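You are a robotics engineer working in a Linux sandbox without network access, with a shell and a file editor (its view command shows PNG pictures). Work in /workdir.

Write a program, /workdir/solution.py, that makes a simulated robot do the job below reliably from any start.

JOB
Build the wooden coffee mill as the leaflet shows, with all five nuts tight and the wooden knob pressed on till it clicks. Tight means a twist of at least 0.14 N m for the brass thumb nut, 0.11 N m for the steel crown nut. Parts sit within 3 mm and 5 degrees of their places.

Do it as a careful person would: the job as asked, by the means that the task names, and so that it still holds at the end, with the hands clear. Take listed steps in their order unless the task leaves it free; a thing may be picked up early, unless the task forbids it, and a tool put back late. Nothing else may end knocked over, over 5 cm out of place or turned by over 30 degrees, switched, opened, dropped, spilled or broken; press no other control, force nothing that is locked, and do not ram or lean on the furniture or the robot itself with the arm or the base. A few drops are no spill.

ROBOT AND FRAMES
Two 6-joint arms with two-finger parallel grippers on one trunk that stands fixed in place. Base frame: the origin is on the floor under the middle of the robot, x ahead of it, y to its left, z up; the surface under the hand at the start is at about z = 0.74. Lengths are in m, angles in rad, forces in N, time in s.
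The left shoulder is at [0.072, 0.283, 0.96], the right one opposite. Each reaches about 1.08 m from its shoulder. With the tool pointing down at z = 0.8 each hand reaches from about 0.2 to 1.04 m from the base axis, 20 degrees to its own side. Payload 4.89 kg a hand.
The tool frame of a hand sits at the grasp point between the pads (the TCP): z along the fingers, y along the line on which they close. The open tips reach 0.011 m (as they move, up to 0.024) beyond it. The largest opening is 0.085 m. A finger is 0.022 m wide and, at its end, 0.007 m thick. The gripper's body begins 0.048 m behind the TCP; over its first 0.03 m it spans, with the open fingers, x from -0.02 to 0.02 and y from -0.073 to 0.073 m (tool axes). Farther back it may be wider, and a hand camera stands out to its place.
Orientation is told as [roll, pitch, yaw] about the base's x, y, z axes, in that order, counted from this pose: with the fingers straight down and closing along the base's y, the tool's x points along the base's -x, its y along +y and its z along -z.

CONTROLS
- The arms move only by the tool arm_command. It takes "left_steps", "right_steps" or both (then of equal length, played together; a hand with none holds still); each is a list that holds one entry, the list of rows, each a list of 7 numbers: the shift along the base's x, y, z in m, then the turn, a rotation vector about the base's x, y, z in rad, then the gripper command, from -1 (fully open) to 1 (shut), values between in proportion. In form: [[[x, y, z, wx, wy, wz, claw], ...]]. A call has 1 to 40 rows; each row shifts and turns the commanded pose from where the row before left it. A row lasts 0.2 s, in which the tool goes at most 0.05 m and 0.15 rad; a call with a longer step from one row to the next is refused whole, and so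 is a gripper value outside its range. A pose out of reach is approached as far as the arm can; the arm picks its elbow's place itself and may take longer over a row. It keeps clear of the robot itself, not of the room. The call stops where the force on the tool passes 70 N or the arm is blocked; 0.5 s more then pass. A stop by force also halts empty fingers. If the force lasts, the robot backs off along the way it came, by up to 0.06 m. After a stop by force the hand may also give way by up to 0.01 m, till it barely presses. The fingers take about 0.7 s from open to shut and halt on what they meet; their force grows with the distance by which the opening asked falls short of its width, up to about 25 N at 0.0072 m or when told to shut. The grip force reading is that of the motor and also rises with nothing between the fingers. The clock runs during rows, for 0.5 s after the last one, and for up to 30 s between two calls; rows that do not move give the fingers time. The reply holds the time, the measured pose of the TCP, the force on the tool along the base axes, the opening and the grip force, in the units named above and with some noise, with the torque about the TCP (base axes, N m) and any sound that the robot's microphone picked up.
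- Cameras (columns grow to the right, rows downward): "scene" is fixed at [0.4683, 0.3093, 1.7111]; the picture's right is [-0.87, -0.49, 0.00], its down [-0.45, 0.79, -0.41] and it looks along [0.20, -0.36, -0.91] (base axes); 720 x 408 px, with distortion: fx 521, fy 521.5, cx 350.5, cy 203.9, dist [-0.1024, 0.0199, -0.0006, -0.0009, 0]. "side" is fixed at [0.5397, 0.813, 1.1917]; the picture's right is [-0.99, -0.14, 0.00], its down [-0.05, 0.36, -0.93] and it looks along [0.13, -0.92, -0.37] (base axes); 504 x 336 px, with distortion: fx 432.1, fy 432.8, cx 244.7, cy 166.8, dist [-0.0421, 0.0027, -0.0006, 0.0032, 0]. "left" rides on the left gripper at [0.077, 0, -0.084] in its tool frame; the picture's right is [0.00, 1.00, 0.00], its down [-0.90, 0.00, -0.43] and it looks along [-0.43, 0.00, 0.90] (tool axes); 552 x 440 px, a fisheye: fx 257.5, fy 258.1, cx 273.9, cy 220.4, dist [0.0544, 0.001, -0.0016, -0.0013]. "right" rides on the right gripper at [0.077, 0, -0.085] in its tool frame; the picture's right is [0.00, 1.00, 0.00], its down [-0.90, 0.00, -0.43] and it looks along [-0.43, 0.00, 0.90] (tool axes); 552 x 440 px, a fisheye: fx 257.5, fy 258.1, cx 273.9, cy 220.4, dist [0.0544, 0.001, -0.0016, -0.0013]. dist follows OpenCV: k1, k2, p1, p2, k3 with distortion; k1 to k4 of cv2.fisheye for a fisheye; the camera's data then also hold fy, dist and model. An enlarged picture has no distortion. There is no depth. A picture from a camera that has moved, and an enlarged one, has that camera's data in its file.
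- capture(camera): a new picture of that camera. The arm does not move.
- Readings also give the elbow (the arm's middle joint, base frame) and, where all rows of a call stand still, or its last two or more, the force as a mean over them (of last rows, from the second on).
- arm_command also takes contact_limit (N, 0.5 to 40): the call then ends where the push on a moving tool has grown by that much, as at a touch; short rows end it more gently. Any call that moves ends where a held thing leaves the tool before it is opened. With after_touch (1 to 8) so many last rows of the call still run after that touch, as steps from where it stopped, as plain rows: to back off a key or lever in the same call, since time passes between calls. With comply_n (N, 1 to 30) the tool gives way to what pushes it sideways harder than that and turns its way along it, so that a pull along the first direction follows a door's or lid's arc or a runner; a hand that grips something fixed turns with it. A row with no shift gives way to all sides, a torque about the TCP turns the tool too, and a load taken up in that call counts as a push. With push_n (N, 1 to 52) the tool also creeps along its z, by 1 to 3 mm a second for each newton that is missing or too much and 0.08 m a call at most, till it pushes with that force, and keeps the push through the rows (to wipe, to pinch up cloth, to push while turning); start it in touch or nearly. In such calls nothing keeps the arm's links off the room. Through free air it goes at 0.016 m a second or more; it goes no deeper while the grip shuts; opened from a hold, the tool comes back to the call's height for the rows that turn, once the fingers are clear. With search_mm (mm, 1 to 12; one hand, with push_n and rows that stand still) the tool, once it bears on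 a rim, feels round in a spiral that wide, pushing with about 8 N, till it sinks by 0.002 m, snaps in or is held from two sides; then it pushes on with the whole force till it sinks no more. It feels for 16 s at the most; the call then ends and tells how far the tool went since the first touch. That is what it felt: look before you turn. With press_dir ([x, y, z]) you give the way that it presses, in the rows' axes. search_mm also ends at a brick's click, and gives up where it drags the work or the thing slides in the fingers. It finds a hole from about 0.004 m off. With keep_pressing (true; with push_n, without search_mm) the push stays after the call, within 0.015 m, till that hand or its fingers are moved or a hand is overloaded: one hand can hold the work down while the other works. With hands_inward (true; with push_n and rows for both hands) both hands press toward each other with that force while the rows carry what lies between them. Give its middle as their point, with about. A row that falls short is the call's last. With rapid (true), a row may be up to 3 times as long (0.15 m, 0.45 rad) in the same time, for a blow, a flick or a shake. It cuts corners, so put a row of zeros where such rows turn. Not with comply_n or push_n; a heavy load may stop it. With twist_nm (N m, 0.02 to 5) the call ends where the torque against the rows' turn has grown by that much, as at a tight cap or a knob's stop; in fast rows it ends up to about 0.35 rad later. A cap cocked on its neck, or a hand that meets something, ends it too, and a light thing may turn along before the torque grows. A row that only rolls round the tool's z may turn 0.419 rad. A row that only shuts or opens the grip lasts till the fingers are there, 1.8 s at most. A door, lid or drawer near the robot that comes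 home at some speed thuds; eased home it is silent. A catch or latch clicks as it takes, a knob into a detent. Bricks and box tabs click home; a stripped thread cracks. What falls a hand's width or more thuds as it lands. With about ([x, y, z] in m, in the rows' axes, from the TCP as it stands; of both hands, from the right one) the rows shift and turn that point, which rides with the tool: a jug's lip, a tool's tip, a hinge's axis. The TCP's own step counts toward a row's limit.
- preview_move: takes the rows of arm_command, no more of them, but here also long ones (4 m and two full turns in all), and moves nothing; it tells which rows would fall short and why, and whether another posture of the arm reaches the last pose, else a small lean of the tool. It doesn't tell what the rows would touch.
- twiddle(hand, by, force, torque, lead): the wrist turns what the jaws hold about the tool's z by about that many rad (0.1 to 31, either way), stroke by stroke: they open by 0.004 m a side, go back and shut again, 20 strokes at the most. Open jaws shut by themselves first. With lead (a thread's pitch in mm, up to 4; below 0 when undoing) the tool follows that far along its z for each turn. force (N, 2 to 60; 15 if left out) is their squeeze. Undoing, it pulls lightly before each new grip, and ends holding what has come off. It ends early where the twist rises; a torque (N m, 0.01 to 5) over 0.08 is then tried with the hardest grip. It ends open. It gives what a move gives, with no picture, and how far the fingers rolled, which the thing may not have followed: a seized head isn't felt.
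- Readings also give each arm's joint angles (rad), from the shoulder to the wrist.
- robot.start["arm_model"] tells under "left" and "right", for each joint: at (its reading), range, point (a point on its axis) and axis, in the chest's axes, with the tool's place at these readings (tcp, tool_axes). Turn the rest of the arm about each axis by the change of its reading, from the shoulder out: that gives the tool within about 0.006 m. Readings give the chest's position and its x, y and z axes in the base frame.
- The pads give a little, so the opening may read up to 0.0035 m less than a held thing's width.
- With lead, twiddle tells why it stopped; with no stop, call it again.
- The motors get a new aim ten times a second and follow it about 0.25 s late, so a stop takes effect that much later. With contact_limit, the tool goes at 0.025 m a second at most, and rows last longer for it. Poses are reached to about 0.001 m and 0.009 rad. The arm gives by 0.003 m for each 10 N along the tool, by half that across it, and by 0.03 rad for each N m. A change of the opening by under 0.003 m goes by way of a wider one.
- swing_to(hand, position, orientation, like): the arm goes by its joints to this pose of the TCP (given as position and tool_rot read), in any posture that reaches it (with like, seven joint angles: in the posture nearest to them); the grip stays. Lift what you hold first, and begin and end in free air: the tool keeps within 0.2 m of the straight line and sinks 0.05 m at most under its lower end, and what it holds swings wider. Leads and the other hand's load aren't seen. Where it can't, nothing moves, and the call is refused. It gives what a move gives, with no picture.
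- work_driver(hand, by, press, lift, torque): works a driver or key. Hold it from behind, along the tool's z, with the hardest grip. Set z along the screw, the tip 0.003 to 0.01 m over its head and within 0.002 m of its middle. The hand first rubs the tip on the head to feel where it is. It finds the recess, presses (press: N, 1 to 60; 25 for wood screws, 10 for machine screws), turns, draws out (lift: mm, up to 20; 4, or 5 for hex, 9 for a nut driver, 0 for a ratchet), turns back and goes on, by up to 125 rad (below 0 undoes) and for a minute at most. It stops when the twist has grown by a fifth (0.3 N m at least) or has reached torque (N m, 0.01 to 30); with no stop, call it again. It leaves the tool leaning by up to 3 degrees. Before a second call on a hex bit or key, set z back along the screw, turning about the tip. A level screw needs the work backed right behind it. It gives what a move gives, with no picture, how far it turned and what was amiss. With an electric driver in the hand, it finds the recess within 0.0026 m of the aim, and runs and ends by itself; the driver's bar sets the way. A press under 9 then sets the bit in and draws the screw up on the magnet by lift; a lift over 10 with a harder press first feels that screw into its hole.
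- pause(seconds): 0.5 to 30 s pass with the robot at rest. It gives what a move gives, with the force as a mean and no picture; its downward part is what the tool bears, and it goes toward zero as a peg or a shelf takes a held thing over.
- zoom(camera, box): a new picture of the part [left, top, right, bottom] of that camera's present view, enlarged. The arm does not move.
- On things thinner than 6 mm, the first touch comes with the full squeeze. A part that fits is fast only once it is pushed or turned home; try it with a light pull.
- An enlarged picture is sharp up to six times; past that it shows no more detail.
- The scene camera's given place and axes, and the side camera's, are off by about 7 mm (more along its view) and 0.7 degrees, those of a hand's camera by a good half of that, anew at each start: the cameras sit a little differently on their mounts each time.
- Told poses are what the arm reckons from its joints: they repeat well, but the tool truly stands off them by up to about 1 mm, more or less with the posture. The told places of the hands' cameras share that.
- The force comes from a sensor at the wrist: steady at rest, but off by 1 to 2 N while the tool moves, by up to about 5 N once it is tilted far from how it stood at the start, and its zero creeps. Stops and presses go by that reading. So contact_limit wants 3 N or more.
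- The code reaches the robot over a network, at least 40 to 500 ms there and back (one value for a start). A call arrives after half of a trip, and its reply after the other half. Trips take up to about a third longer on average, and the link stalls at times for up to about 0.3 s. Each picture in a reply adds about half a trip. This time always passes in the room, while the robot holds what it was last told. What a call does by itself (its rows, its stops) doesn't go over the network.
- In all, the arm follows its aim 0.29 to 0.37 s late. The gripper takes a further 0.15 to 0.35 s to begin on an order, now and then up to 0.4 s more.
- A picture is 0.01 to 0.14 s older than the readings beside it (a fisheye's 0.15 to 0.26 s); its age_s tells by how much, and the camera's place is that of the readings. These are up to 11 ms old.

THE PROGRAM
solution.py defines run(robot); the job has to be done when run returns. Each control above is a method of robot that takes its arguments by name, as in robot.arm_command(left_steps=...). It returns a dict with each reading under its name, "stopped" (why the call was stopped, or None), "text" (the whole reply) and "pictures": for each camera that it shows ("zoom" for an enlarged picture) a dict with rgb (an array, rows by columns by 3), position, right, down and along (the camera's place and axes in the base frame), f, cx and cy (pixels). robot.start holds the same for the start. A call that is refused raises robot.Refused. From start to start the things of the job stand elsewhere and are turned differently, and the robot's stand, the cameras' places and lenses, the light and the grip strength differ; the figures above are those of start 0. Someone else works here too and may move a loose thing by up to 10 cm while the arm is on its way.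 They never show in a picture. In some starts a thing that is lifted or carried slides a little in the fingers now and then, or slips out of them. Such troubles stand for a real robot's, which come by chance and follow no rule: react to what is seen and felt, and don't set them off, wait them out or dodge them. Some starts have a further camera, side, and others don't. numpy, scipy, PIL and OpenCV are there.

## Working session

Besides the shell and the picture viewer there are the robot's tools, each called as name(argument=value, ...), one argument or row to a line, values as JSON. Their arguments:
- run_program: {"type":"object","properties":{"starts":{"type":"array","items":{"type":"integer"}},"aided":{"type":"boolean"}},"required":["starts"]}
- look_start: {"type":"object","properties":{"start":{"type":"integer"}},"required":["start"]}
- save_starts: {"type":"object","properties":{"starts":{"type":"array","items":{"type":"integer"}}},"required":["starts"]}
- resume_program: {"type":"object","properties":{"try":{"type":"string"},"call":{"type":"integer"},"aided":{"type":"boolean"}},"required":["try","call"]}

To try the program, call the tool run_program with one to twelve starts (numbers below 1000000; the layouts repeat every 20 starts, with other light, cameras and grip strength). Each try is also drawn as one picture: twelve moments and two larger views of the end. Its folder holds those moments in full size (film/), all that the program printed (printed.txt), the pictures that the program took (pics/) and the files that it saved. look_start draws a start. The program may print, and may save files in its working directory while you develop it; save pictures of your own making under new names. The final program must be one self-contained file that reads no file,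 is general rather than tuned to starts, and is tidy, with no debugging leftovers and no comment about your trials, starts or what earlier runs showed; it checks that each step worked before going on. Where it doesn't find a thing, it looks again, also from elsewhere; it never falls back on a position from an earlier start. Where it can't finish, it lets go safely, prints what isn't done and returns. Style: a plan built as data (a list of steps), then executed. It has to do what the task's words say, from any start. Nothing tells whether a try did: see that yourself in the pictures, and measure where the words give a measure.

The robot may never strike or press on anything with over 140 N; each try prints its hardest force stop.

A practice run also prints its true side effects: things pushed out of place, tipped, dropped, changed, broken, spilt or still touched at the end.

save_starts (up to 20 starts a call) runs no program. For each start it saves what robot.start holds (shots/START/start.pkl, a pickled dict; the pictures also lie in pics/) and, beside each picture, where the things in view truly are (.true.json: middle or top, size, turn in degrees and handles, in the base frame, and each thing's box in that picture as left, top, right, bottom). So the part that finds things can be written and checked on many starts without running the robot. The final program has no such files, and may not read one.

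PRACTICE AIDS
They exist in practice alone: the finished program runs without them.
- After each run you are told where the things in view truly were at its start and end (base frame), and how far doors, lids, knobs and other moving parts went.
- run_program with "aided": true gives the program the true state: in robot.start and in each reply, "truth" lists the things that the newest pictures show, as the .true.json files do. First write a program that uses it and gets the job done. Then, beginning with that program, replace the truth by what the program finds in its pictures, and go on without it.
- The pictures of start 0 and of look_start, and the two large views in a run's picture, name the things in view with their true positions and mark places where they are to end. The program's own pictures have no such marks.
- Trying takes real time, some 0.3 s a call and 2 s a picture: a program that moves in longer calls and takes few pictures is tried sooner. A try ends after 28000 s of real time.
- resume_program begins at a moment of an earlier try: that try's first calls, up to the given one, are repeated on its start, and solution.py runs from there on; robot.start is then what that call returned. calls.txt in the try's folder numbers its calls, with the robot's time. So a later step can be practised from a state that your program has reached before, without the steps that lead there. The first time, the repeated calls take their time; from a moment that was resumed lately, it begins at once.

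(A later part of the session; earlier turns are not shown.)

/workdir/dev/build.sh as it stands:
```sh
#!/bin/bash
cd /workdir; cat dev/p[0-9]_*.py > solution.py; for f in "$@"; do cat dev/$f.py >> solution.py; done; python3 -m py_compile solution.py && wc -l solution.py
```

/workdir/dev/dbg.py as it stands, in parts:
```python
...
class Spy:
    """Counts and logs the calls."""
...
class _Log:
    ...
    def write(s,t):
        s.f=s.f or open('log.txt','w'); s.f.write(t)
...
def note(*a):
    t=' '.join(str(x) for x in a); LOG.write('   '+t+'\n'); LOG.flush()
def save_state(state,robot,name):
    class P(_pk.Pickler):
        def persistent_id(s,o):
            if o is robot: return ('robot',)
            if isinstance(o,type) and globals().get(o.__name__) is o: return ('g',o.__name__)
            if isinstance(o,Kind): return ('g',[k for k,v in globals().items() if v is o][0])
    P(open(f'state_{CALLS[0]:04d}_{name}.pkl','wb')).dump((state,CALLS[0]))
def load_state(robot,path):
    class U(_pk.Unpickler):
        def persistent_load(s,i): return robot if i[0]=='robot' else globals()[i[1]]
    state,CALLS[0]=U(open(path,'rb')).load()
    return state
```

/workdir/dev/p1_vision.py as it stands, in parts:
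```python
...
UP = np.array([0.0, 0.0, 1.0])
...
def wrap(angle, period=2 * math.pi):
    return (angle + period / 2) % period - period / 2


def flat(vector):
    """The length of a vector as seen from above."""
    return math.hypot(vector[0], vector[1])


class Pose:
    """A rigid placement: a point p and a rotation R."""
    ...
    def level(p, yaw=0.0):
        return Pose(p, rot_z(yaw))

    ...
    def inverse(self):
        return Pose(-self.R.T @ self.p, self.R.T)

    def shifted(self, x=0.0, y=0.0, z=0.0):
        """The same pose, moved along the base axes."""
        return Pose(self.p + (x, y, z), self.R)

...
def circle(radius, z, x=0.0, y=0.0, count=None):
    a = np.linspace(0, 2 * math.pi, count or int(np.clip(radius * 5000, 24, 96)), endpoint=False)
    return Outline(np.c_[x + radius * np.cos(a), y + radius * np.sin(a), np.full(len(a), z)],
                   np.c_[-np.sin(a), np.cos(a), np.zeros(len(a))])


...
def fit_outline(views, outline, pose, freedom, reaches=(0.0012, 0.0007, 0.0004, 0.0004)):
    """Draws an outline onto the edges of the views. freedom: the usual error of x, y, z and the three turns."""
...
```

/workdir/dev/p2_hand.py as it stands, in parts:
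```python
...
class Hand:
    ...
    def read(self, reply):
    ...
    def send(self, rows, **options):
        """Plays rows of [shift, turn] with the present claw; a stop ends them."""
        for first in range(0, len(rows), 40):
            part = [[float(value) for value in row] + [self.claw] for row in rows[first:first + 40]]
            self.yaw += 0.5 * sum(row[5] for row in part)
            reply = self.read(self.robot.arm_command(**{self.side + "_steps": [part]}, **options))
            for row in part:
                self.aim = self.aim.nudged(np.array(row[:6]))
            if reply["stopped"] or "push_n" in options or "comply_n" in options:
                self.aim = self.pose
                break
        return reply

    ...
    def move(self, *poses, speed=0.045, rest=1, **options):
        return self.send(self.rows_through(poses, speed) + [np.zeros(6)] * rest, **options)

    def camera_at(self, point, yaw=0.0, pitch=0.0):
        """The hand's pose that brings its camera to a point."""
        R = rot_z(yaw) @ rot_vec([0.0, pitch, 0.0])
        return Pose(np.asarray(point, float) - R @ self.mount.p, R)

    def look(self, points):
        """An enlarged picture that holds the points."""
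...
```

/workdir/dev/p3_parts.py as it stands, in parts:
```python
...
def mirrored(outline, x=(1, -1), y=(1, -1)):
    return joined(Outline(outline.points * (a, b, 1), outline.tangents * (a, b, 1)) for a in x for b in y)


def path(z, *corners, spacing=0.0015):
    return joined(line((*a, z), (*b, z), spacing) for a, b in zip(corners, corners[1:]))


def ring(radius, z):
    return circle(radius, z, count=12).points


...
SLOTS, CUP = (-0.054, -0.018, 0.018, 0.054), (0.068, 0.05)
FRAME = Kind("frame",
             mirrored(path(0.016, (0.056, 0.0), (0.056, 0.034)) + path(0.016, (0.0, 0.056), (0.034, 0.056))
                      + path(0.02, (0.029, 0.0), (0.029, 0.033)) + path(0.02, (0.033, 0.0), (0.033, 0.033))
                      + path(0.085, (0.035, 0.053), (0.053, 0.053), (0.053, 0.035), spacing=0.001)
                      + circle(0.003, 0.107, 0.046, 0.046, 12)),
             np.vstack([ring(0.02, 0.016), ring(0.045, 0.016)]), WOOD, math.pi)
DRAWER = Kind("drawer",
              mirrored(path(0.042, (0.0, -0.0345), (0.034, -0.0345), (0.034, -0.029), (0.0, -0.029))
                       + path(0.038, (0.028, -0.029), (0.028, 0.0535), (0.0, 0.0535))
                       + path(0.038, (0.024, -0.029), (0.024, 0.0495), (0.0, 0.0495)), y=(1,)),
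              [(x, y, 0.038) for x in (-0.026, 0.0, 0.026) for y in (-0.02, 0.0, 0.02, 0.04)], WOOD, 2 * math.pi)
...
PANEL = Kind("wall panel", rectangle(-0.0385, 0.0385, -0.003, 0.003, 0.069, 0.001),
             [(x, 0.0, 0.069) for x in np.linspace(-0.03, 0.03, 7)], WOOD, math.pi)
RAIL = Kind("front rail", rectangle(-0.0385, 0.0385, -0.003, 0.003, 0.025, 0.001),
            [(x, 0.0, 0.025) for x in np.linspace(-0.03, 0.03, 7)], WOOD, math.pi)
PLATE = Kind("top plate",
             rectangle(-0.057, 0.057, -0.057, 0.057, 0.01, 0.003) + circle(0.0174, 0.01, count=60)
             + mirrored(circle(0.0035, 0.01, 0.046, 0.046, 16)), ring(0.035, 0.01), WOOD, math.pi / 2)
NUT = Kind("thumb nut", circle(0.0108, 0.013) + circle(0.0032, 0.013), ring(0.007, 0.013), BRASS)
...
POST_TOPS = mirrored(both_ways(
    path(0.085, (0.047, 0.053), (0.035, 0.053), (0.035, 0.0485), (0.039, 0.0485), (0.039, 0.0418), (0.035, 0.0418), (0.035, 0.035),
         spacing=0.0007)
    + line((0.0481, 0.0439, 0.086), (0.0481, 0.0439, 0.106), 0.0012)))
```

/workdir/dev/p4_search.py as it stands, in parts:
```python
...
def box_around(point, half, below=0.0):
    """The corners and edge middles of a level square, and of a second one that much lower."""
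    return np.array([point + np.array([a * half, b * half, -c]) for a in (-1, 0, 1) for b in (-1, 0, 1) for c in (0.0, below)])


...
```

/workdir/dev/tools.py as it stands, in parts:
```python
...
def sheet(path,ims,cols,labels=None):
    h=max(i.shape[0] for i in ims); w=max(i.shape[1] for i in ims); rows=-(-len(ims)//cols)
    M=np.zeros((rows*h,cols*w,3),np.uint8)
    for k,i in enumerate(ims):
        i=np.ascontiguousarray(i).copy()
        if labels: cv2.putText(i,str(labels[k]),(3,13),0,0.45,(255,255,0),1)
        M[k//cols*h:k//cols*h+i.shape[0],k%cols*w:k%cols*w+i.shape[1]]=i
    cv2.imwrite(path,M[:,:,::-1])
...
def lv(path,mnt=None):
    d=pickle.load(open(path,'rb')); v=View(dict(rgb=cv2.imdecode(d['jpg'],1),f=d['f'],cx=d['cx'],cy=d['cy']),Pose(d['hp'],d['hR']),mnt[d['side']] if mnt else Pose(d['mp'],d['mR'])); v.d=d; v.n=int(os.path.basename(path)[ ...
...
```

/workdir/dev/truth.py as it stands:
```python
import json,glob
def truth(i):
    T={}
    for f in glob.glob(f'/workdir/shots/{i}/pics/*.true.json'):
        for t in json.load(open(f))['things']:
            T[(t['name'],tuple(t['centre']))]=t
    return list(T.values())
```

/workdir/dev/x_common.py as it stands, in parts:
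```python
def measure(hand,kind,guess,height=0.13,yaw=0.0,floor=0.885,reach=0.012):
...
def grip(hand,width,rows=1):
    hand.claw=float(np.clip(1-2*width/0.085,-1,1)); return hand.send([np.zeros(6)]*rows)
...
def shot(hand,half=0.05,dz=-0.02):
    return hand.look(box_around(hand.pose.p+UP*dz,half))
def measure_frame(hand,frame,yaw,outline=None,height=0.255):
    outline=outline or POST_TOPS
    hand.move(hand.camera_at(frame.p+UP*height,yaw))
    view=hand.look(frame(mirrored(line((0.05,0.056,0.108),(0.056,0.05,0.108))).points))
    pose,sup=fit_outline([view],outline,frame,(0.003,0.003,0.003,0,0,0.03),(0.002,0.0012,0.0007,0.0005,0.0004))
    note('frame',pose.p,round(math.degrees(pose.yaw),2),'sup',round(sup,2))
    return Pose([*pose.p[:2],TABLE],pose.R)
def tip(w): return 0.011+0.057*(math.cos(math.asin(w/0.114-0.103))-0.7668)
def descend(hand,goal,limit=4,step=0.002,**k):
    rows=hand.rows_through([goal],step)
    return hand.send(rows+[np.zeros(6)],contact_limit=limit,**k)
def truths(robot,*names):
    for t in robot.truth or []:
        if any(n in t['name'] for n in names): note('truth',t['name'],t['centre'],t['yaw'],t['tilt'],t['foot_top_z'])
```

```bash
cd /workdir; cat > dev/lg.sh <<'E'
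#!/bin/bash
# compact log viewer: lg.sh run [from] [to]
python3 - "$@" <<'P'
import sys,re,glob
f=glob.glob(f'/workdir/runs/{sys.argv[1]}*/log.txt')[0]; a=int(sys.argv[2]) if len(sys.argv)>2 else 0; b=int(sys.argv[3]) if len(sys.argv)>3 else 10**9
n=0; out=[]
for l in open(f):
    l=l.rstrip()
    m=re.match(r'#(\d+)',l)
    if m: n=int(m.group(1))
    if not a<=n<=b: continue
    l=re.sub(r' T=\[[^]]*\]','',l) if 'twiddle' not in l and len(sys.argv)<5 else l
    l=l.replace('arm_command ','').replace(', ',',').replace("'contact_limit': ",'cl').replace('stopped in row','row').replace(' hand): ',')')
    l=re.sub(r' +',' ',l)
    if l.startswith(' err') and out: out[-1]+=' e'+l[4:].replace('[ ','[')
    else: out.append(l)
print('\n'.join(out))
P
E
chmod +x dev/lg.sh; dev/lg.sh 012
```

```text
#70 drawer t=123.3 (1.3s) left p=[0.4792,0.0005,0.8994] r=[0.0,0.003,0.0] F=[-0.17,-0.19,-0.01] w=0.072 g=0.1 e [-0.2 0. -0.3 0. 0. 0. ]
#71 drawer t=126.1 (1.6s) left p=[0.6092,0.0452,0.8899] r=[-0.005,-0.007,-1.051] F=[0.0,0.3,0.3] w=0.072 g=0.1 e [0.4 0.5 0.1 -8.6 0.8 -3.8]
 measure drawer score 0.75 sup 0.39 [0.5713 0.1099 0.74 ] -150.39
#73 drawer t=128.8 (1.9s) left p=[0.5767,0.101,0.7815] r=[-0.005,-0.002,-1.06] F=[-0.1,0.3,0.7] w=0.072 g=0.0 e [0.5 -0.2 -0.3 -4.2 3.4 -6. ]
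#74 drawer t=130.8 (1.7s) left p=[0.5768,0.101,0.7818] r=[-0.005,-0.002,-1.06] F=[0.06,0.52,0.55] w=0.058 g=24.8 e [0.6 -0.2 -0. -4.2 3.4 -6. ]
#76 drawer t=133.1 (3.4s) left p=[0.5764,0.101,0.9218] r=[-0.005,-0.002,-1.06] F=[0.1,0.0,-0.3] w=0.058 g=25.0 e [0.2 -0.2 -0. -4.2 3.4 -6. ]
 truth grounds drawer [0.572,0.11,0.901] -151.0 0 [0.88,0.922]
#78 drawer t=137.6 (5.1s) left p=[0.6441,0.0096,0.941] r=[-0.002,-0.004,-3.122] F=[0.1,0.4,-0.6] w=0.058 g=23.8 e [0.5 -0.9 0.2 1.9 4. 1.3]
 frame [0.719 0.0101 0.7373] 91.32 sup 0.64
#80 drawer t=139.9 (2.8s) left p=[0.7231,0.0095,0.8707] r=[-0.002,-0.004,-3.121] F=[0.0,0.2,-0.1] w=0.058 g=24.8 e [0.6 -0.7 0.9 1.9 4. -2.5]
#82 drawer t=144.4 (4.8s) left {cl4} p=[0.723,0.0093,0.7956] r=[-0.002,-0.004,-3.121] F=[0.5,0.2,0.3] w=0.058 g=25.1 e [0.5 -0.9 0.8 1.9 4. -2.5]
 truth mill frame [0.719,0.01,0.794] 91.0 0 [0.74,0.848]
 truth grounds drawer [0.733,0.01,0.775] 91.0 0 [0.754,0.796]
#84 drawer t=146.7 (1.6s) left p=[0.723,0.0092,0.7956] r=[-0.002,-0.004,-3.121] F=[0.71,0.0,0.28] w=0.068 g=0.1 e [0.5 -1. 0.8 1.9 4. -2.5]
#85 drawer t=148.5 (1.7s) left p=[0.7231,0.0092,0.9187] r=[-0.002,-0.004,-3.121] F=[0.2,0.1,-0.2] w=0.068 g=0.0 e [0.6 -1. 0.9 1.9 4. -2.5]
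 truth mill frame [0.719,0.01,0.794] 91.0 0 [0.74,0.848]
 truth grounds drawer [0.733,0.01,0.775] 91.0 0 [0.754,0.796]
#87 panel1 t=150.4 (1.4s) left p=[0.7231,0.0092,0.9185] r=[-0.002,-0.004,-3.121] F=[0.13,0.25,-0.32] w=0.0205 g=0.0 e [0.6 -1. 0.7 1.9 4. -2.5]
#88 panel1 t=153.8 (3.2s) left p=[0.8305,0.0992,0.8907] r=[-0.005,-0.005,-1.59] F=[0.0,0.3,0.5] w=0.0205 g=0.1 e [0.4 -1.7 0.9 -4.9 5.1 -1.8]
 measure wall panel score 0.75 sup 0.7 [0.8328 0.1744 0.746 ] -91.14
#90 panel1 t=156.4 (1.6s) left p=[0.8335,0.1732,0.8224] r=[-0.004,-0.003,-1.592] F=[0.1,0.0,-0.1] w=0.0205 g=0.1 e [0.7 -1.2 1.2 -2.9 4.1 -1.4]
#91 panel1 t=158.0 (3.2s) left p=[0.8334,0.1731,0.8225] r=[-0.004,-0.005,-1.592] F=[0.02,0.17,-0.11] w=0.006 g=24.1 e [0.6 -1.3 1.3 -4.9 4.1 -1.4]
#93 panel1 t=160.1 (2.3s) left p=[0.8333,0.1729,0.9474] r=[-0.004,-0.003,-1.592] F=[0.7,0.8,-0.3] w=0.006 g=23.4 e [0.5 -1.5 1.2 -2.9 4.1 -1.4]
 truth mill wall panel [0.833,0.175,0.906] -91.0 0 [0.871,0.94]
 truth mill wall panel [0.869,0.174,0.781] -91.0 0 [0.746,0.815]
 truth mill wall panel [0.905,0.174,0.781] -91.0 0 [0.746,0.815]
#95 panel1 t=164.0 (3.9s) left p=[0.7938,0.009,0.9518] r=[-0.005,-0.009,0.019] F=[0.3,0.5,0.0] w=0.006 g=23.7 e [0.4 -1.2 1. -4.8 -9.1 -4.1]
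 frame [0.7188 0.0096 0.7376] 91.3 sup 0.78
#97 panel1 t=166.3 (2.7s) left p=[0.7183,0.0531,0.906] r=[-0.003,-0.005,0.019] F=[0.7,1.1,0.3] w=0.006 g=23.3 e [0.5 -1.5 1.8 -2.9 -5.1 -3.8]
#99 panel1 t=168.5 (2.1s) left {cl4} p=[0.7181,0.0531,0.9007] r=[-0.003,-0.005,0.021] F=[0.2,0.6,0.9] w=0.006 g=24.4 STOP row 6 (left)touch e [0. 0. 0. 0. 0. 0.]
#101 panel1 t=179.1 (13.8s) left {'push_n': 6,'search_mm': 3} p=[0.7193,0.0553,0.8305] r=[-0.005,-0.005,0.021] F=[0.51,0.32,2.43] w=0.006 g=23.8 STOP row 2 (left)it sank and bears again,or is held from two sides; the commanded pose is now the measured one the left tool went since the first touch: [0.001,0.0022,-0.0701] e [0. 0. 0. 0. 0. 0.]
#103 panel1 t=180.6 (2.1s) left {cl8} p=[0.7194,0.055,0.8305] r=[0.0,-0.004,0.019] F=[0.3,-0.5,2.2] w=0.006 g=23.6 e [0.1 -0.3 1.3 0.1 -4. -3.8]
 depth [ 0.0016 0.0004 -0.0007]
 truth mill frame [0.719,0.01,0.794] 91.0 0 [0.74,0.848]
 truth mill wall panel [0.718,0.055,0.789] 1.0 0 [0.754,0.823]
 truth mill wall panel [0.869,0.174,0.781] -91.0 0 [0.746,0.815]
 truth mill wall panel [0.905,0.174,0.781] -91.0 0 [0.746,0.815]
#104 panel1 t=182.0 (2.0s) left p=[0.7192,0.0548,0.8293] r=[0.0,-0.004,0.019] F=[0.06,0.13,0.77] w=0.014 g=0.0 e [-0.1 -0.5 0.1 0.1 -4. -3.8]
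#105 panel1 t=183.6 (1.1s) left p=[0.7175,0.0542,0.8911] r=[0.0,-0.004,0.019] F=[0.3,-0.2,-0.1] w=0.014 g=0.0 e [-0.3 -0.4 -0.1 0.1 -4. -3.8]
 truth mill frame [0.719,0.01,0.794] 91.0 0 [0.74,0.848]
 truth mill wall panel [0.718,0.055,0.789] 1.0 0 [0.754,0.823]
 truth mill wall panel [0.869,0.174,0.781] -91.0 0 [0.746,0.815]
 truth mill wall panel [0.905,0.174,0.781] -91.0 0 [0.746,0.815]
#107 panel2 t=185.3 (1.0s) left p=[0.7176,0.0542,0.8909] r=[0.0,-0.004,0.019] F=[0.09,0.03,-0.34] w=0.02 g=0.0 e [-0.2 -0.4 -0.3 0.1 -4. -3.8]
#108 panel2 t=188.9 (2.9s) left p=[0.866,0.1005,0.89] r=[-0.005,0.002,-1.587] F=[-0.2,0.1,0.0] w=0.02 g=0.0 e [-0. 0.2 0.2 2.1 5. 1.3]
 measure wall panel score 0.76 sup 0.75 [0.8688 0.1739 0.746 ] -91.14
#110 panel2 t=191.4 (1.7s) left p=[0.8696,0.1739,0.8212] r=[-0.003,0.0,-1.595] F=[0.4,0.0,0.2] w=0.02 g=0.0 e [0.8 0. -0. 0.1 3. -4.2]
#111 panel2 t=192.8 (1.7s) left p=[0.8696,0.1739,0.8213] r=[-0.003,0.0,-1.595] F=[0.38,0.28,0.53] w=0.006 g=23.9 e [0.8 0. 0.1 0.1 3. -4.2]
#113 panel2 t=194.9 (2.9s) left p=[0.8691,0.1738,0.9463] r=[-0.003,0.0,-1.595] F=[0.0,0.5,0.0] w=0.006 g=23.6 e [0.3 -0.1 0.1 0.1 3. -4.2]
 truth mill wall panel [0.718,0.055,0.789] 1.0 0 [0.754,0.823]
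 truth mill wall panel [0.869,0.174,0.906] -91.0 0 [0.871,0.94]
 truth mill wall panel [0.905,0.174,0.781] -91.0 0 [0.746,0.815]
#115 panel2 t=197.8 (4.0s) left p=[0.7192,-0.0652,0.9505] r=[-0.003,-0.005,-1.551] F=[0.6,0.6,0.0] w=0.006 g=23.8 e [0.4 -0.4 -0.3 -5.1 2.9 -3. ]
 frame [0.7185 0.0101 0.7376] 91.43 sup 0.79
#117 panel2 t=200.1 (3.3s) left p=[0.6741,0.0091,0.9042] r=[0.002,0.0,-1.543] F=[-0.1,0.2,-0.1] w=0.006 g=23.1 e [0.6 0.2 -0. 0.1 -2. 2.8]
#119 panel2 t=203.0 (3.7s) left {cl4} p=[0.6741,0.009,0.8913] r=[0.002,0.0,-1.543] F=[-0.1,0.0,0.0] w=0.006 g=23.3 e [0.6 0.1 0.1 0.1 -2. 2.8]
#120 panel2 t=206.8 (6.7s) left {cl8} p=[0.6741,0.0087,0.8292] r=[0.002,0.0,-1.543] F=[0.1,0.1,1.5] w=0.006 g=23.5 e [0. -0.3 -0. 0.1 -2. 2.8]
 depth [ 0.0006 -0.0002 -0.002 ]
 truth mill frame [0.719,0.01,0.794] 91.0 0 [0.74,0.848]
 truth mill wall panel [0.718,0.055,0.789] 1.0 0 [0.754,0.823]
 truth mill wall panel [0.674,0.009,0.789] -88.0 0 [0.754,0.823]
 truth mill wall panel [0.905,0.174,0.781] -91.0 0 [0.746,0.815]
#121 panel2 t=208.8 (2.6s) left p=[0.6739,0.0088,0.8288] r=[0.002,0.0,-1.543] F=[0.03,0.14,0.56] w=0.014 g=0.1 e [-0.2 -0.2 -0.4 0.1 -2. 2.8]
#122 panel2 t=210.4 (1.6s) left p=[0.6735,0.0088,0.8914] r=[0.002,0.0,-1.543] F=[0.0,0.4,-0.9] w=0.014 g=0.0 e [0. -0.1 0.2 0.1 -2. 2.8]
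 truth mill frame [0.719,0.01,0.794] 91.0 0 [0.74,0.848]
 truth mill wall panel [0.718,0.055,0.789] 1.0 0 [0.754,0.823]
 truth mill wall panel [0.674,0.009,0.789] -88.0 0 [0.754,0.823]
 truth mill wall panel [0.905,0.174,0.781] -91.0 0 [0.746,0.815]
#124 panel3 t=212.1 (1.3s) left p=[0.6735,0.0088,0.8912] r=[0.002,0.0,-1.543] F=[0.09,0.7,-0.44] w=0.02 g=0.2 e [0. -0.1 -0. 0.1 -2. 2.8]
#125 panel3 t=214.5 (2.8s) left p=[0.9023,0.0995,0.8895] r=[0.002,-0.002,-1.587] F=[0.1,0.9,0.2] w=0.02 g=0.1 e [0.3 -0.2 -0.3 -2. -2. 1.3]
 measure wall panel score 0.65 sup 0.49 [0.9113 0.1694 0.746 ] -91.19
#127 panel3 t=216.0 (1.2s) left p=[0.9084,0.095,0.8895] r=[0.002,-0.002,-1.588] F=[0.1,0.4,0.1] w=0.02 g=0.1 e [0.1 0. -0.3 -2. -2. 0.3]
 measure wall panel score 0.63 sup 0.63 [0.9052 0.1729 0.746 ] -90.81
#129 panel3 t=217.6 (1.2s) left p=[0.9028,0.0986,0.8899] r=[0.002,-0.002,-1.587] F=[0.2,0.8,-0.5] w=0.02 g=0.0 e [0.5 0.1 0.1 -2. -2. 1.3]
 measure wall panel score 0.69 sup 0.46 [0.9111 0.1691 0.746 ] -91.12
#131 panel3 t=220.1 (1.9s) left p=[0.9112,0.1691,0.8211] r=[0.002,-0.002,-1.588] F=[-0.3,0.5,0.3] w=0.02 g=0.0 e [0.1 -0. -0.1 -2. -2. 2.3]
#132 panel3 t=221.7 (2.1s) left p=[0.9111,0.169,0.8212] r=[0.002,0.0,-1.588] F=[-0.14,0.27,0.46] w=0.006 g=23.2 e [0. -0.1 -0. -0. -2. 2.3]
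#134 panel3 t=223.8 (2.4s) left p=[0.9105,0.1688,0.9466] r=[0.002,-0.002,-1.588] F=[0.6,0.3,-0.5] w=0.006 g=24.1 e [-0.6 -0.3 0.4 -2. -2. 2.3]
 truth mill wall panel [0.718,0.055,0.789] 1.0 0 [0.754,0.823]
 truth mill wall panel [0.674,0.009,0.789] -88.0 0 [0.754,0.823]
 truth mill wall panel [0.911,0.174,0.906] -91.0 0 [0.871,0.941]
#136 panel3 t=227.8 (5.6s) left p=[0.7935,0.0102,0.9507] r=[0.002,0.0,0.024] F=[0.8,0.3,-0.5] w=0.006 g=23.5 e [0.6 -0.1 -0.1 2. 0. -1. ]
 frame [0.7183 0.0096 0.7378] 91.39 sup 0.8
#138 panel3 t=230.1 (3.6s) left p=[0.72,-0.0351,0.9044] r=[0.002,-0.002,0.026] F=[0.5,0.5,-0.1] w=0.006 g=24.1 e [0.6 0.3 0.2 2. -1.9 1.8]
#140 panel3 t=232.4 (2.7s) left {cl4} p=[0.7198,-0.0353,0.8994] r=[0.002,0.0,0.026] F=[0.6,0.5,0.7] w=0.006 g=23.4 STOP row 6 (left)touch e [0. 0. 0. 0. 0. 0.]
#142 panel3 t=248.8 (27.9s) left {'push_n': 6,'search_mm': 3} p=[0.7147,-0.0318,0.8941] r=[-0.006,0.02,0.081] F=[2.39,0.34,5.62] w=0.006 g=23.6 STOP row 2 (left)it sank and bears again,or is held from two sides; the commanded pose is now the measured one the left tool went since the first touch: [-0.0054,0.0033,-0.0051] e [0. 0. 0. 0. 0. 0.]
#144 panel3 t=250.5 (2.6s) left {cl8} p=[0.7158,-0.0312,0.8927] r=[-0.007,0.014,0.079] F=[2.9,0.2,0.1] w=0.006 g=24.0 STOP row 3 (left)touch e [0. 0. 0. 0. 0. 0.]
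 depth [-0.0036 0.0042 0.0615]
 truth mill frame [0.713,0.006,0.794] 85.0 0 [0.74,0.848]
 truth mill wall panel [0.717,0.051,0.789] -5.0 0 [0.754,0.823]
 truth mill wall panel [0.668,0.01,0.789] -95.0 0 [0.754,0.823]
 truth mill wall panel [0.709,-0.032,0.854] 4.0 9 [0.814,0.894]
#145 panel3 t=252.3 (1.8s) left p=[0.715,-0.0317,0.8927] r=[-0.007,0.014,0.079] F=[0.58,0.28,0.13] w=0.014 g=0.1 e [-0.8 -0.5 0. 0. 0. 0. ]
#146 panel3 t=253.5 (1.1s) left p=[0.7184,-0.0359,0.8921] r=[-0.002,0.005,0.019] F=[0.2,0.5,0.6] w=0.014 g=0.0 e [-1. -0.5 0.9 -2.1 5. -5.2]
 truth mill frame [0.713,0.006,0.794] 85.0 0 [0.74,0.848]
 truth mill wall panel [0.717,0.051,0.789] -5.0 0 [0.754,0.823]
 truth mill wall panel [0.668,0.01,0.789] -95.0 0 [0.754,0.823]
 truth mill wall panel [0.721,-0.031,0.818] 6.0 47 [0.766,0.869]
```

View /workdir/runs/012_start0/film.png

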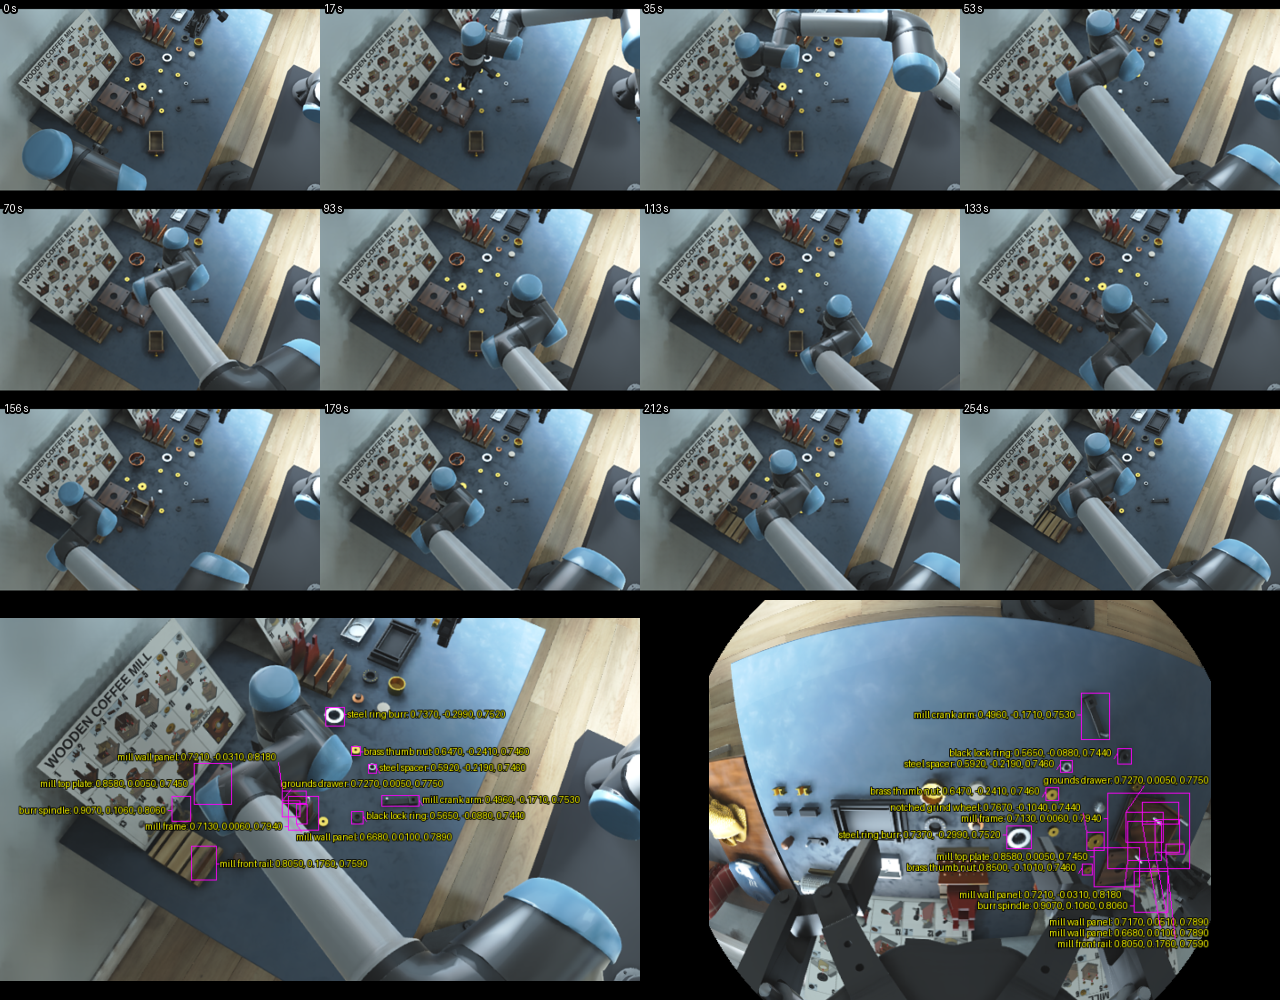

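```bash
cd /workdir; cat > dev/sh.py <<'E'
exec(open('/workdir/dev/tools.py').read())
run=sys.argv[1]; cols=int(sys.argv[2]); size=int(sys.argv[3]); ns=[int(a) for a in sys.argv[4:]]
vs=[lv(p) for p in sorted(glob.glob(f'/workdir/runs/{run}*/v*.pkl')) if not ns or int(os.path.basename(p)[1:-4]) in ns]
def g(v):
    im=v.rgb[::-1,::-1].astype(float); im=255*(im/max(120,np.percentile(im,99.5)))**0.8
    return cv2.resize(np.clip(im,0,255).astype(np.uint8),(size,size),interpolation=cv2.INTER_AREA)
sheet('/workdir/my/m.png',[g(v) for v in vs],cols,[f"{v.n} {v.d['tag']}" for v in vs])
E
python3 dev/sh.py 012 4 420 72 75 77 81 83 86 89 92 94 98 100 102 106 126 128 139
```

```text
(no output)
```

View /workdir/my/m.png

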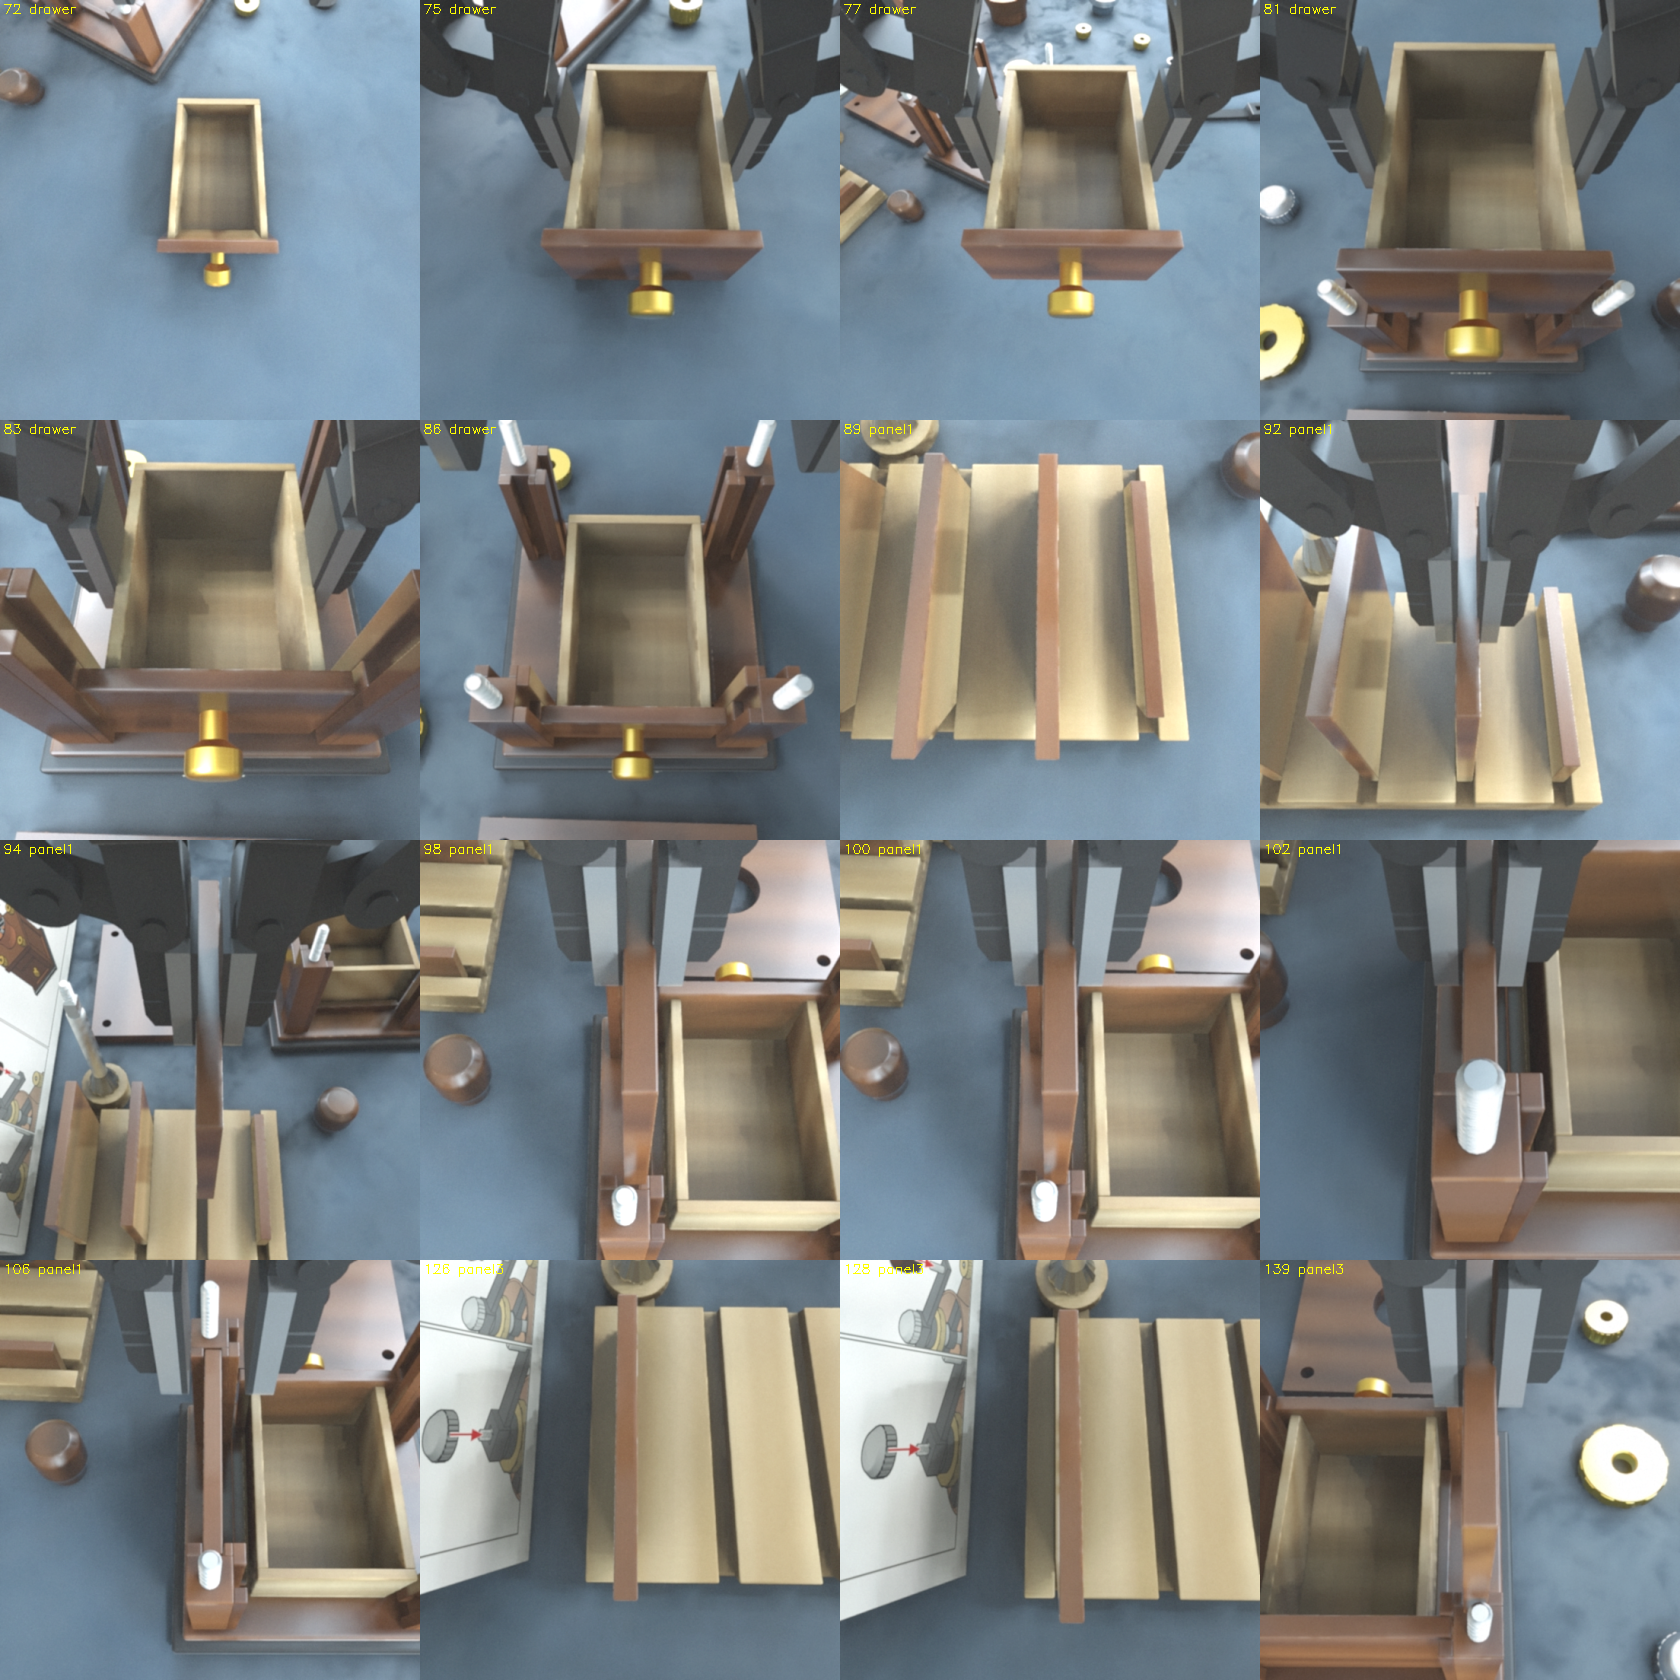

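```bash
cd /workdir; python3 - <<'E'
s=open('dev/p3_parts.py').read()
s=s.replace("""mirrored(path(0.016, (0.056, 0.0), (0.056, 0.034)) + path(0.016, (0.0, 0.056), (0.034, 0.056))
                      + path(0.02, (0.029, 0.0), (0.029, 0.033)) + path(0.02, (0.033, 0.0), (0.033, 0.033))
                      + path(0.085,""","""mirrored(path(0.014, (0.0565, 0.0), (0.0565, 0.034)) + path(0.014, (0.0, 0.0565), (0.034, 0.0565))
                      + path(0.02, (0.03, 0.0), (0.03, 0.033)) + path(0.02, (0.034, 0.0), (0.034, 0.033))
                      + path(0.083,""").replace("ring(0.02, 0.016), ring(0.045, 0.016)","ring(0.02, 0.014), ring(0.045, 0.014)")
s=s.replace("path(0.085, (0.047, 0.053)","path(0.083, (0.047, 0.053)").replace("0.0439, 0.086)","0.0439, 0.084)")
s=s.replace("path(0.038, (0.028, -0.029), (0.028, 0.0535)","path(0.038, (0.029, -0.029), (0.029, 0.0535)").replace("path(0.038, (0.024, -0.029), (0.024, 0.0495)","path(0.038, (0.025, -0.029), (0.025, 0.0495)")
open('dev/p3_parts.py','w').write(s)
E
cat >> dev/x_common.py <<'E'
def settle(hand,goal,point=np.zeros(3),tol=0.00025):
    hand.move(goal.shifted(z=0.012),goal.shifted(z=0.005))
    for k in range(5):
        e=goal(point)-hand.pose(point); w=Rotation.from_matrix(goal.R@hand.pose.R.T).as_rotvec()
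        if k and flat(e)<tol and np.abs(w).max()<0.006: break
        w=w*(np.abs(w).max()>=0.006); d=e-np.cross(w,hand.pose.R@point)
        o=np.r_[0,0,0.004*(k>0),np.sign(w)*0.012*(np.abs(w)>0.003)]
        hand.send([o+np.r_[d[0],d[1],0,w],np.r_[0,0,d[2],0,0,0]-o,np.zeros(6)]); hand.aim=goal
    note('settled',k,(e*1000).round(2),(w*1000).round(1))
def pick(hand,p,width,tipz,gyaw,opening,at=(0,0),lift=0.14):
    grip(hand,opening)
    g=Pose.level([*at,tipz+tip(width)],gyaw); goal=p*g
    hand.move(Pose([*goal.p[:2],hand.pose.p[2]],goal.R),goal.shifted(z=0.02)); descend(hand,goal,step=0.005)
    grip(hand,0); held=hand.pose.inverse()*p; nominal=g.inverse()
    held=Pose([held.p[0],nominal.p[1],held.p[2]],nominal.R); note('held',held.p,nominal.p)
    shot(hand,0.035,-0.015); hand.move(goal.shifted(z=0.015),speed=0.01); hand.move(goal.shifted(z=lift)); shot(hand,0.035,-0.015)
    return held
def place(hand,seat,held,entry,opening,limit=6,over=0.002,release=True):
    goal=seat*held.inverse()
    hand.move(Pose([*goal.p[:2],hand.pose.p[2]],goal.R))
    settle(hand,goal.shifted(z=entry+0.003),held.p); shot(hand,0.04,-0.025)
    r=hand.send([[0,0,-0.002,0,0,0]]*5+[np.zeros(6)],contact_limit=4)
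    if not r['stopped']:
        n=math.ceil((hand.aim.p[2]-goal.p[2]+over)/0.004)
        r=hand.send([[0,0,-(hand.aim.p[2]-goal.p[2]+over)/n,0,0,0]]*n+[np.zeros(6)],contact_limit=limit)
    note('depth',hand.pose.p-goal.p)
    if hand.pose.p[2]-goal.p[2]>0.004:
        shot(hand,0.04,-0.025); hand.send([np.zeros(6)]*2,push_n=6,search_mm=2); note('depth after search',hand.pose.p-goal.p)
    shot(hand,0.04,-0.02)
    if release:
        grip(hand,opening); hand.move(hand.aim.shifted(z=0.06)); shot(hand,0.04,-0.08)
E
cat > dev/x3.py <<'E'
def run(robot):
    robot=Spy(robot)
    S=load_state(robot,'/workdir/runs/012_start0/state_0123_panel2.pkl'); L,R=S['L'],S['R']
    frame=S['frame']
    rack=Pose.level([0.851,0.175,0.74],math.radians(-91))
    for K,slot,side,z,tipz in ((PANEL,3,3,0.014,0.051),(RAIL,0,0,0.058,0.0135)):
        TAG[0]=f'panel{slot}'
        p=rack*Pose([0,SLOTS[slot],0.006])
        L.move(L.camera_at([*p.p[:2],0.975],rack.yaw)); v=L.look(box_around(p.p+UP*K.height,0.05))
        p,s=fit_outline([v],K.outline,p,(0.003,0.003,0,0,0,0.05),(0.002,0.0012,0.0007,0.0005)); note(p.p,s)
        held=pick(L,p,0.006,tipz,0,0.02,lift=0.15)
        seat=Pose.level([0,0,0],side*math.pi/2)*Pose([0,-0.045,z])
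        if abs(wrap((frame*seat).yaw))>2: seat=seat*Pose.level([0,0,0],math.pi)
        frame=measure_frame(L,frame,(frame*seat).yaw,height=0.29)
        place(L,frame*seat,held,0.083-z,0.014); truths(robot,'panel','frame','rail')
        save_state(S,robot,TAG[0])
    TAG[0]='plate'
    p=measure(L,PLATE,Pose.level([0.858,0.005,0.74],0),yaw=-1.57,reach=0.005)
    held=pick(L,p,0.0435,0.002,0,0.058,at=(0,0.0352),lift=0.15); truths(robot,'plate')
    seat=Pose.level([0,0,0.083],-math.pi/2)
    frame=measure_frame(L,frame,(frame*seat).yaw,height=0.26)
    place(L,frame*seat,held,0.025,0.056); truths(robot,'plate','frame')
    S['frame']=frame
    save_state(S,robot,TAG[0])
    TAG[0]='nut'
    p=measure(L,NUT,Pose([0.627,-0.04,0.74]),yaw=1.57)
    held=pick(L,p,0.022,0.004,0,0.034,lift=0.14)
    stud=frame*Pose([0.046,0.046,0.108])
    L.move(L.camera_at(stud.p+UP*0.13,0)); v=L.look(box_around(stud.p,0.012))
    q,s=fit_outline([v],circle(0.003,-0.001),stud,(0.003,0.003,0,0,0,0)); note('stud',stud.p,q.p,s)
    place(L,Pose(q.p),held,0.0,0.03,over=0.003,release=False)
    save_state(S,robot,TAG[0])
    for k in range(3):
        L.read(robot.twiddle(hand='left',by=31,force=15,torque=0.2,lead=1.0)); L.aim=L.pose; shot(L,0.03,-0.015); truths(robot,'nut')
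        note(L.reply['text'][-600:])
E
ls runs/012_start0/*.pkl | grep state; dev/build.sh dbg x_common x3
```

```text
runs/012_start0/state_0086_drawer.pkl
runs/012_start0/state_0106_panel1.pkl
runs/012_start0/state_0123_panel2.pkl
runs/012_start0/state_0147_panel3.pkl
673 solution.py
```

resume_program(
  try="012_start0",
  call=123,
  aided=true,
)

```text
start 0: the program ran to its end; ended at 526 s after 111 calls; force stops 0; side effects: none; picture: runs/013_start0/film.png
truly, at the start (base frame, m): mill frame middle [0.719, 0.01, 0.794], turned 91.0 degrees; grounds drawer middle [0.573, 0.11, 0.761], turned -150.0 degrees; mill wall panel middle [0.833, 0.175, 0.781], turned -91.0 degrees; mill wall panel middle [0.869, 0.174, 0.781], turned -91.0 degrees; mill wall panel middle [0.905, 0.174, 0.781], turned -91.0 degrees; mill front rail middle [0.797, 0.176, 0.759], turned -91.0 degrees; mill top plate middle [0.858, 0.005, 0.745], turned -90.0 degrees; steel ring burr middle [0.737, -0.299, 0.752], turned 25.0 degrees; burr spindle middle [0.9, 0.106, 0.806], turned -91.0 degrees; copper bean hopper middle [0.859, -0.211, 0.76], turned 66.0 degrees; steel spacer middle [0.592, -0.219, 0.746], turned 93.0 degrees; notched grind wheel middle [0.767, -0.104, 0.744], turned -13.0 degrees; black lock ring middle [0.565, -0.088, 0.744], turned -153.0 degrees; mill crank arm middle [0.496, -0.171, 0.753], turned 32.0 degrees; brass thumb nut middle [0.647, -0.241, 0.746], turned 93.0 degrees; brass thumb nut middle [0.85, -0.101, 0.746], turned 143.0 degrees
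truly, at the end (base frame, m): mill frame middle [0.718, 0.01, 0.794], turned 91.0 degrees; grounds drawer middle [0.732, 0.009, 0.775], turned 90.0 degrees; mill wall panel middle [0.718, 0.055, 0.789], turned 0.0 degrees; mill wall panel middle [0.673, 0.01, 0.789], turned -89.0 degrees; mill wall panel middle [0.719, -0.035, 0.789], turned 1.0 degrees; mill front rail middle [0.763, 0.011, 0.811], turned 90.0 degrees; mill top plate middle [0.856, 0.008, 0.745], turned -92.0 degrees; steel ring burr middle [0.737, -0.299, 0.752], turned 25.0 degrees; burr spindle middle [0.9, 0.106, 0.806], turned -91.0 degrees; copper bean hopper middle [0.859, -0.211, 0.76], turned 66.0 degrees; steel spacer middle [0.592, -0.219, 0.746], turned 93.0 degrees; notched grind wheel middle [0.767, -0.104, 0.744], turned -13.0 degrees; black lock ring middle [0.565, -0.088, 0.744], turned -153.0 degrees; mill crank arm middle [0.496, -0.171, 0.753], turned 32.0 degrees; brass thumb nut middle [0.647, -0.241, 0.746], turned 93.0 degrees; brass thumb nut middle [0.85, -0.101, 0.746], turned 143.0 degrees
```

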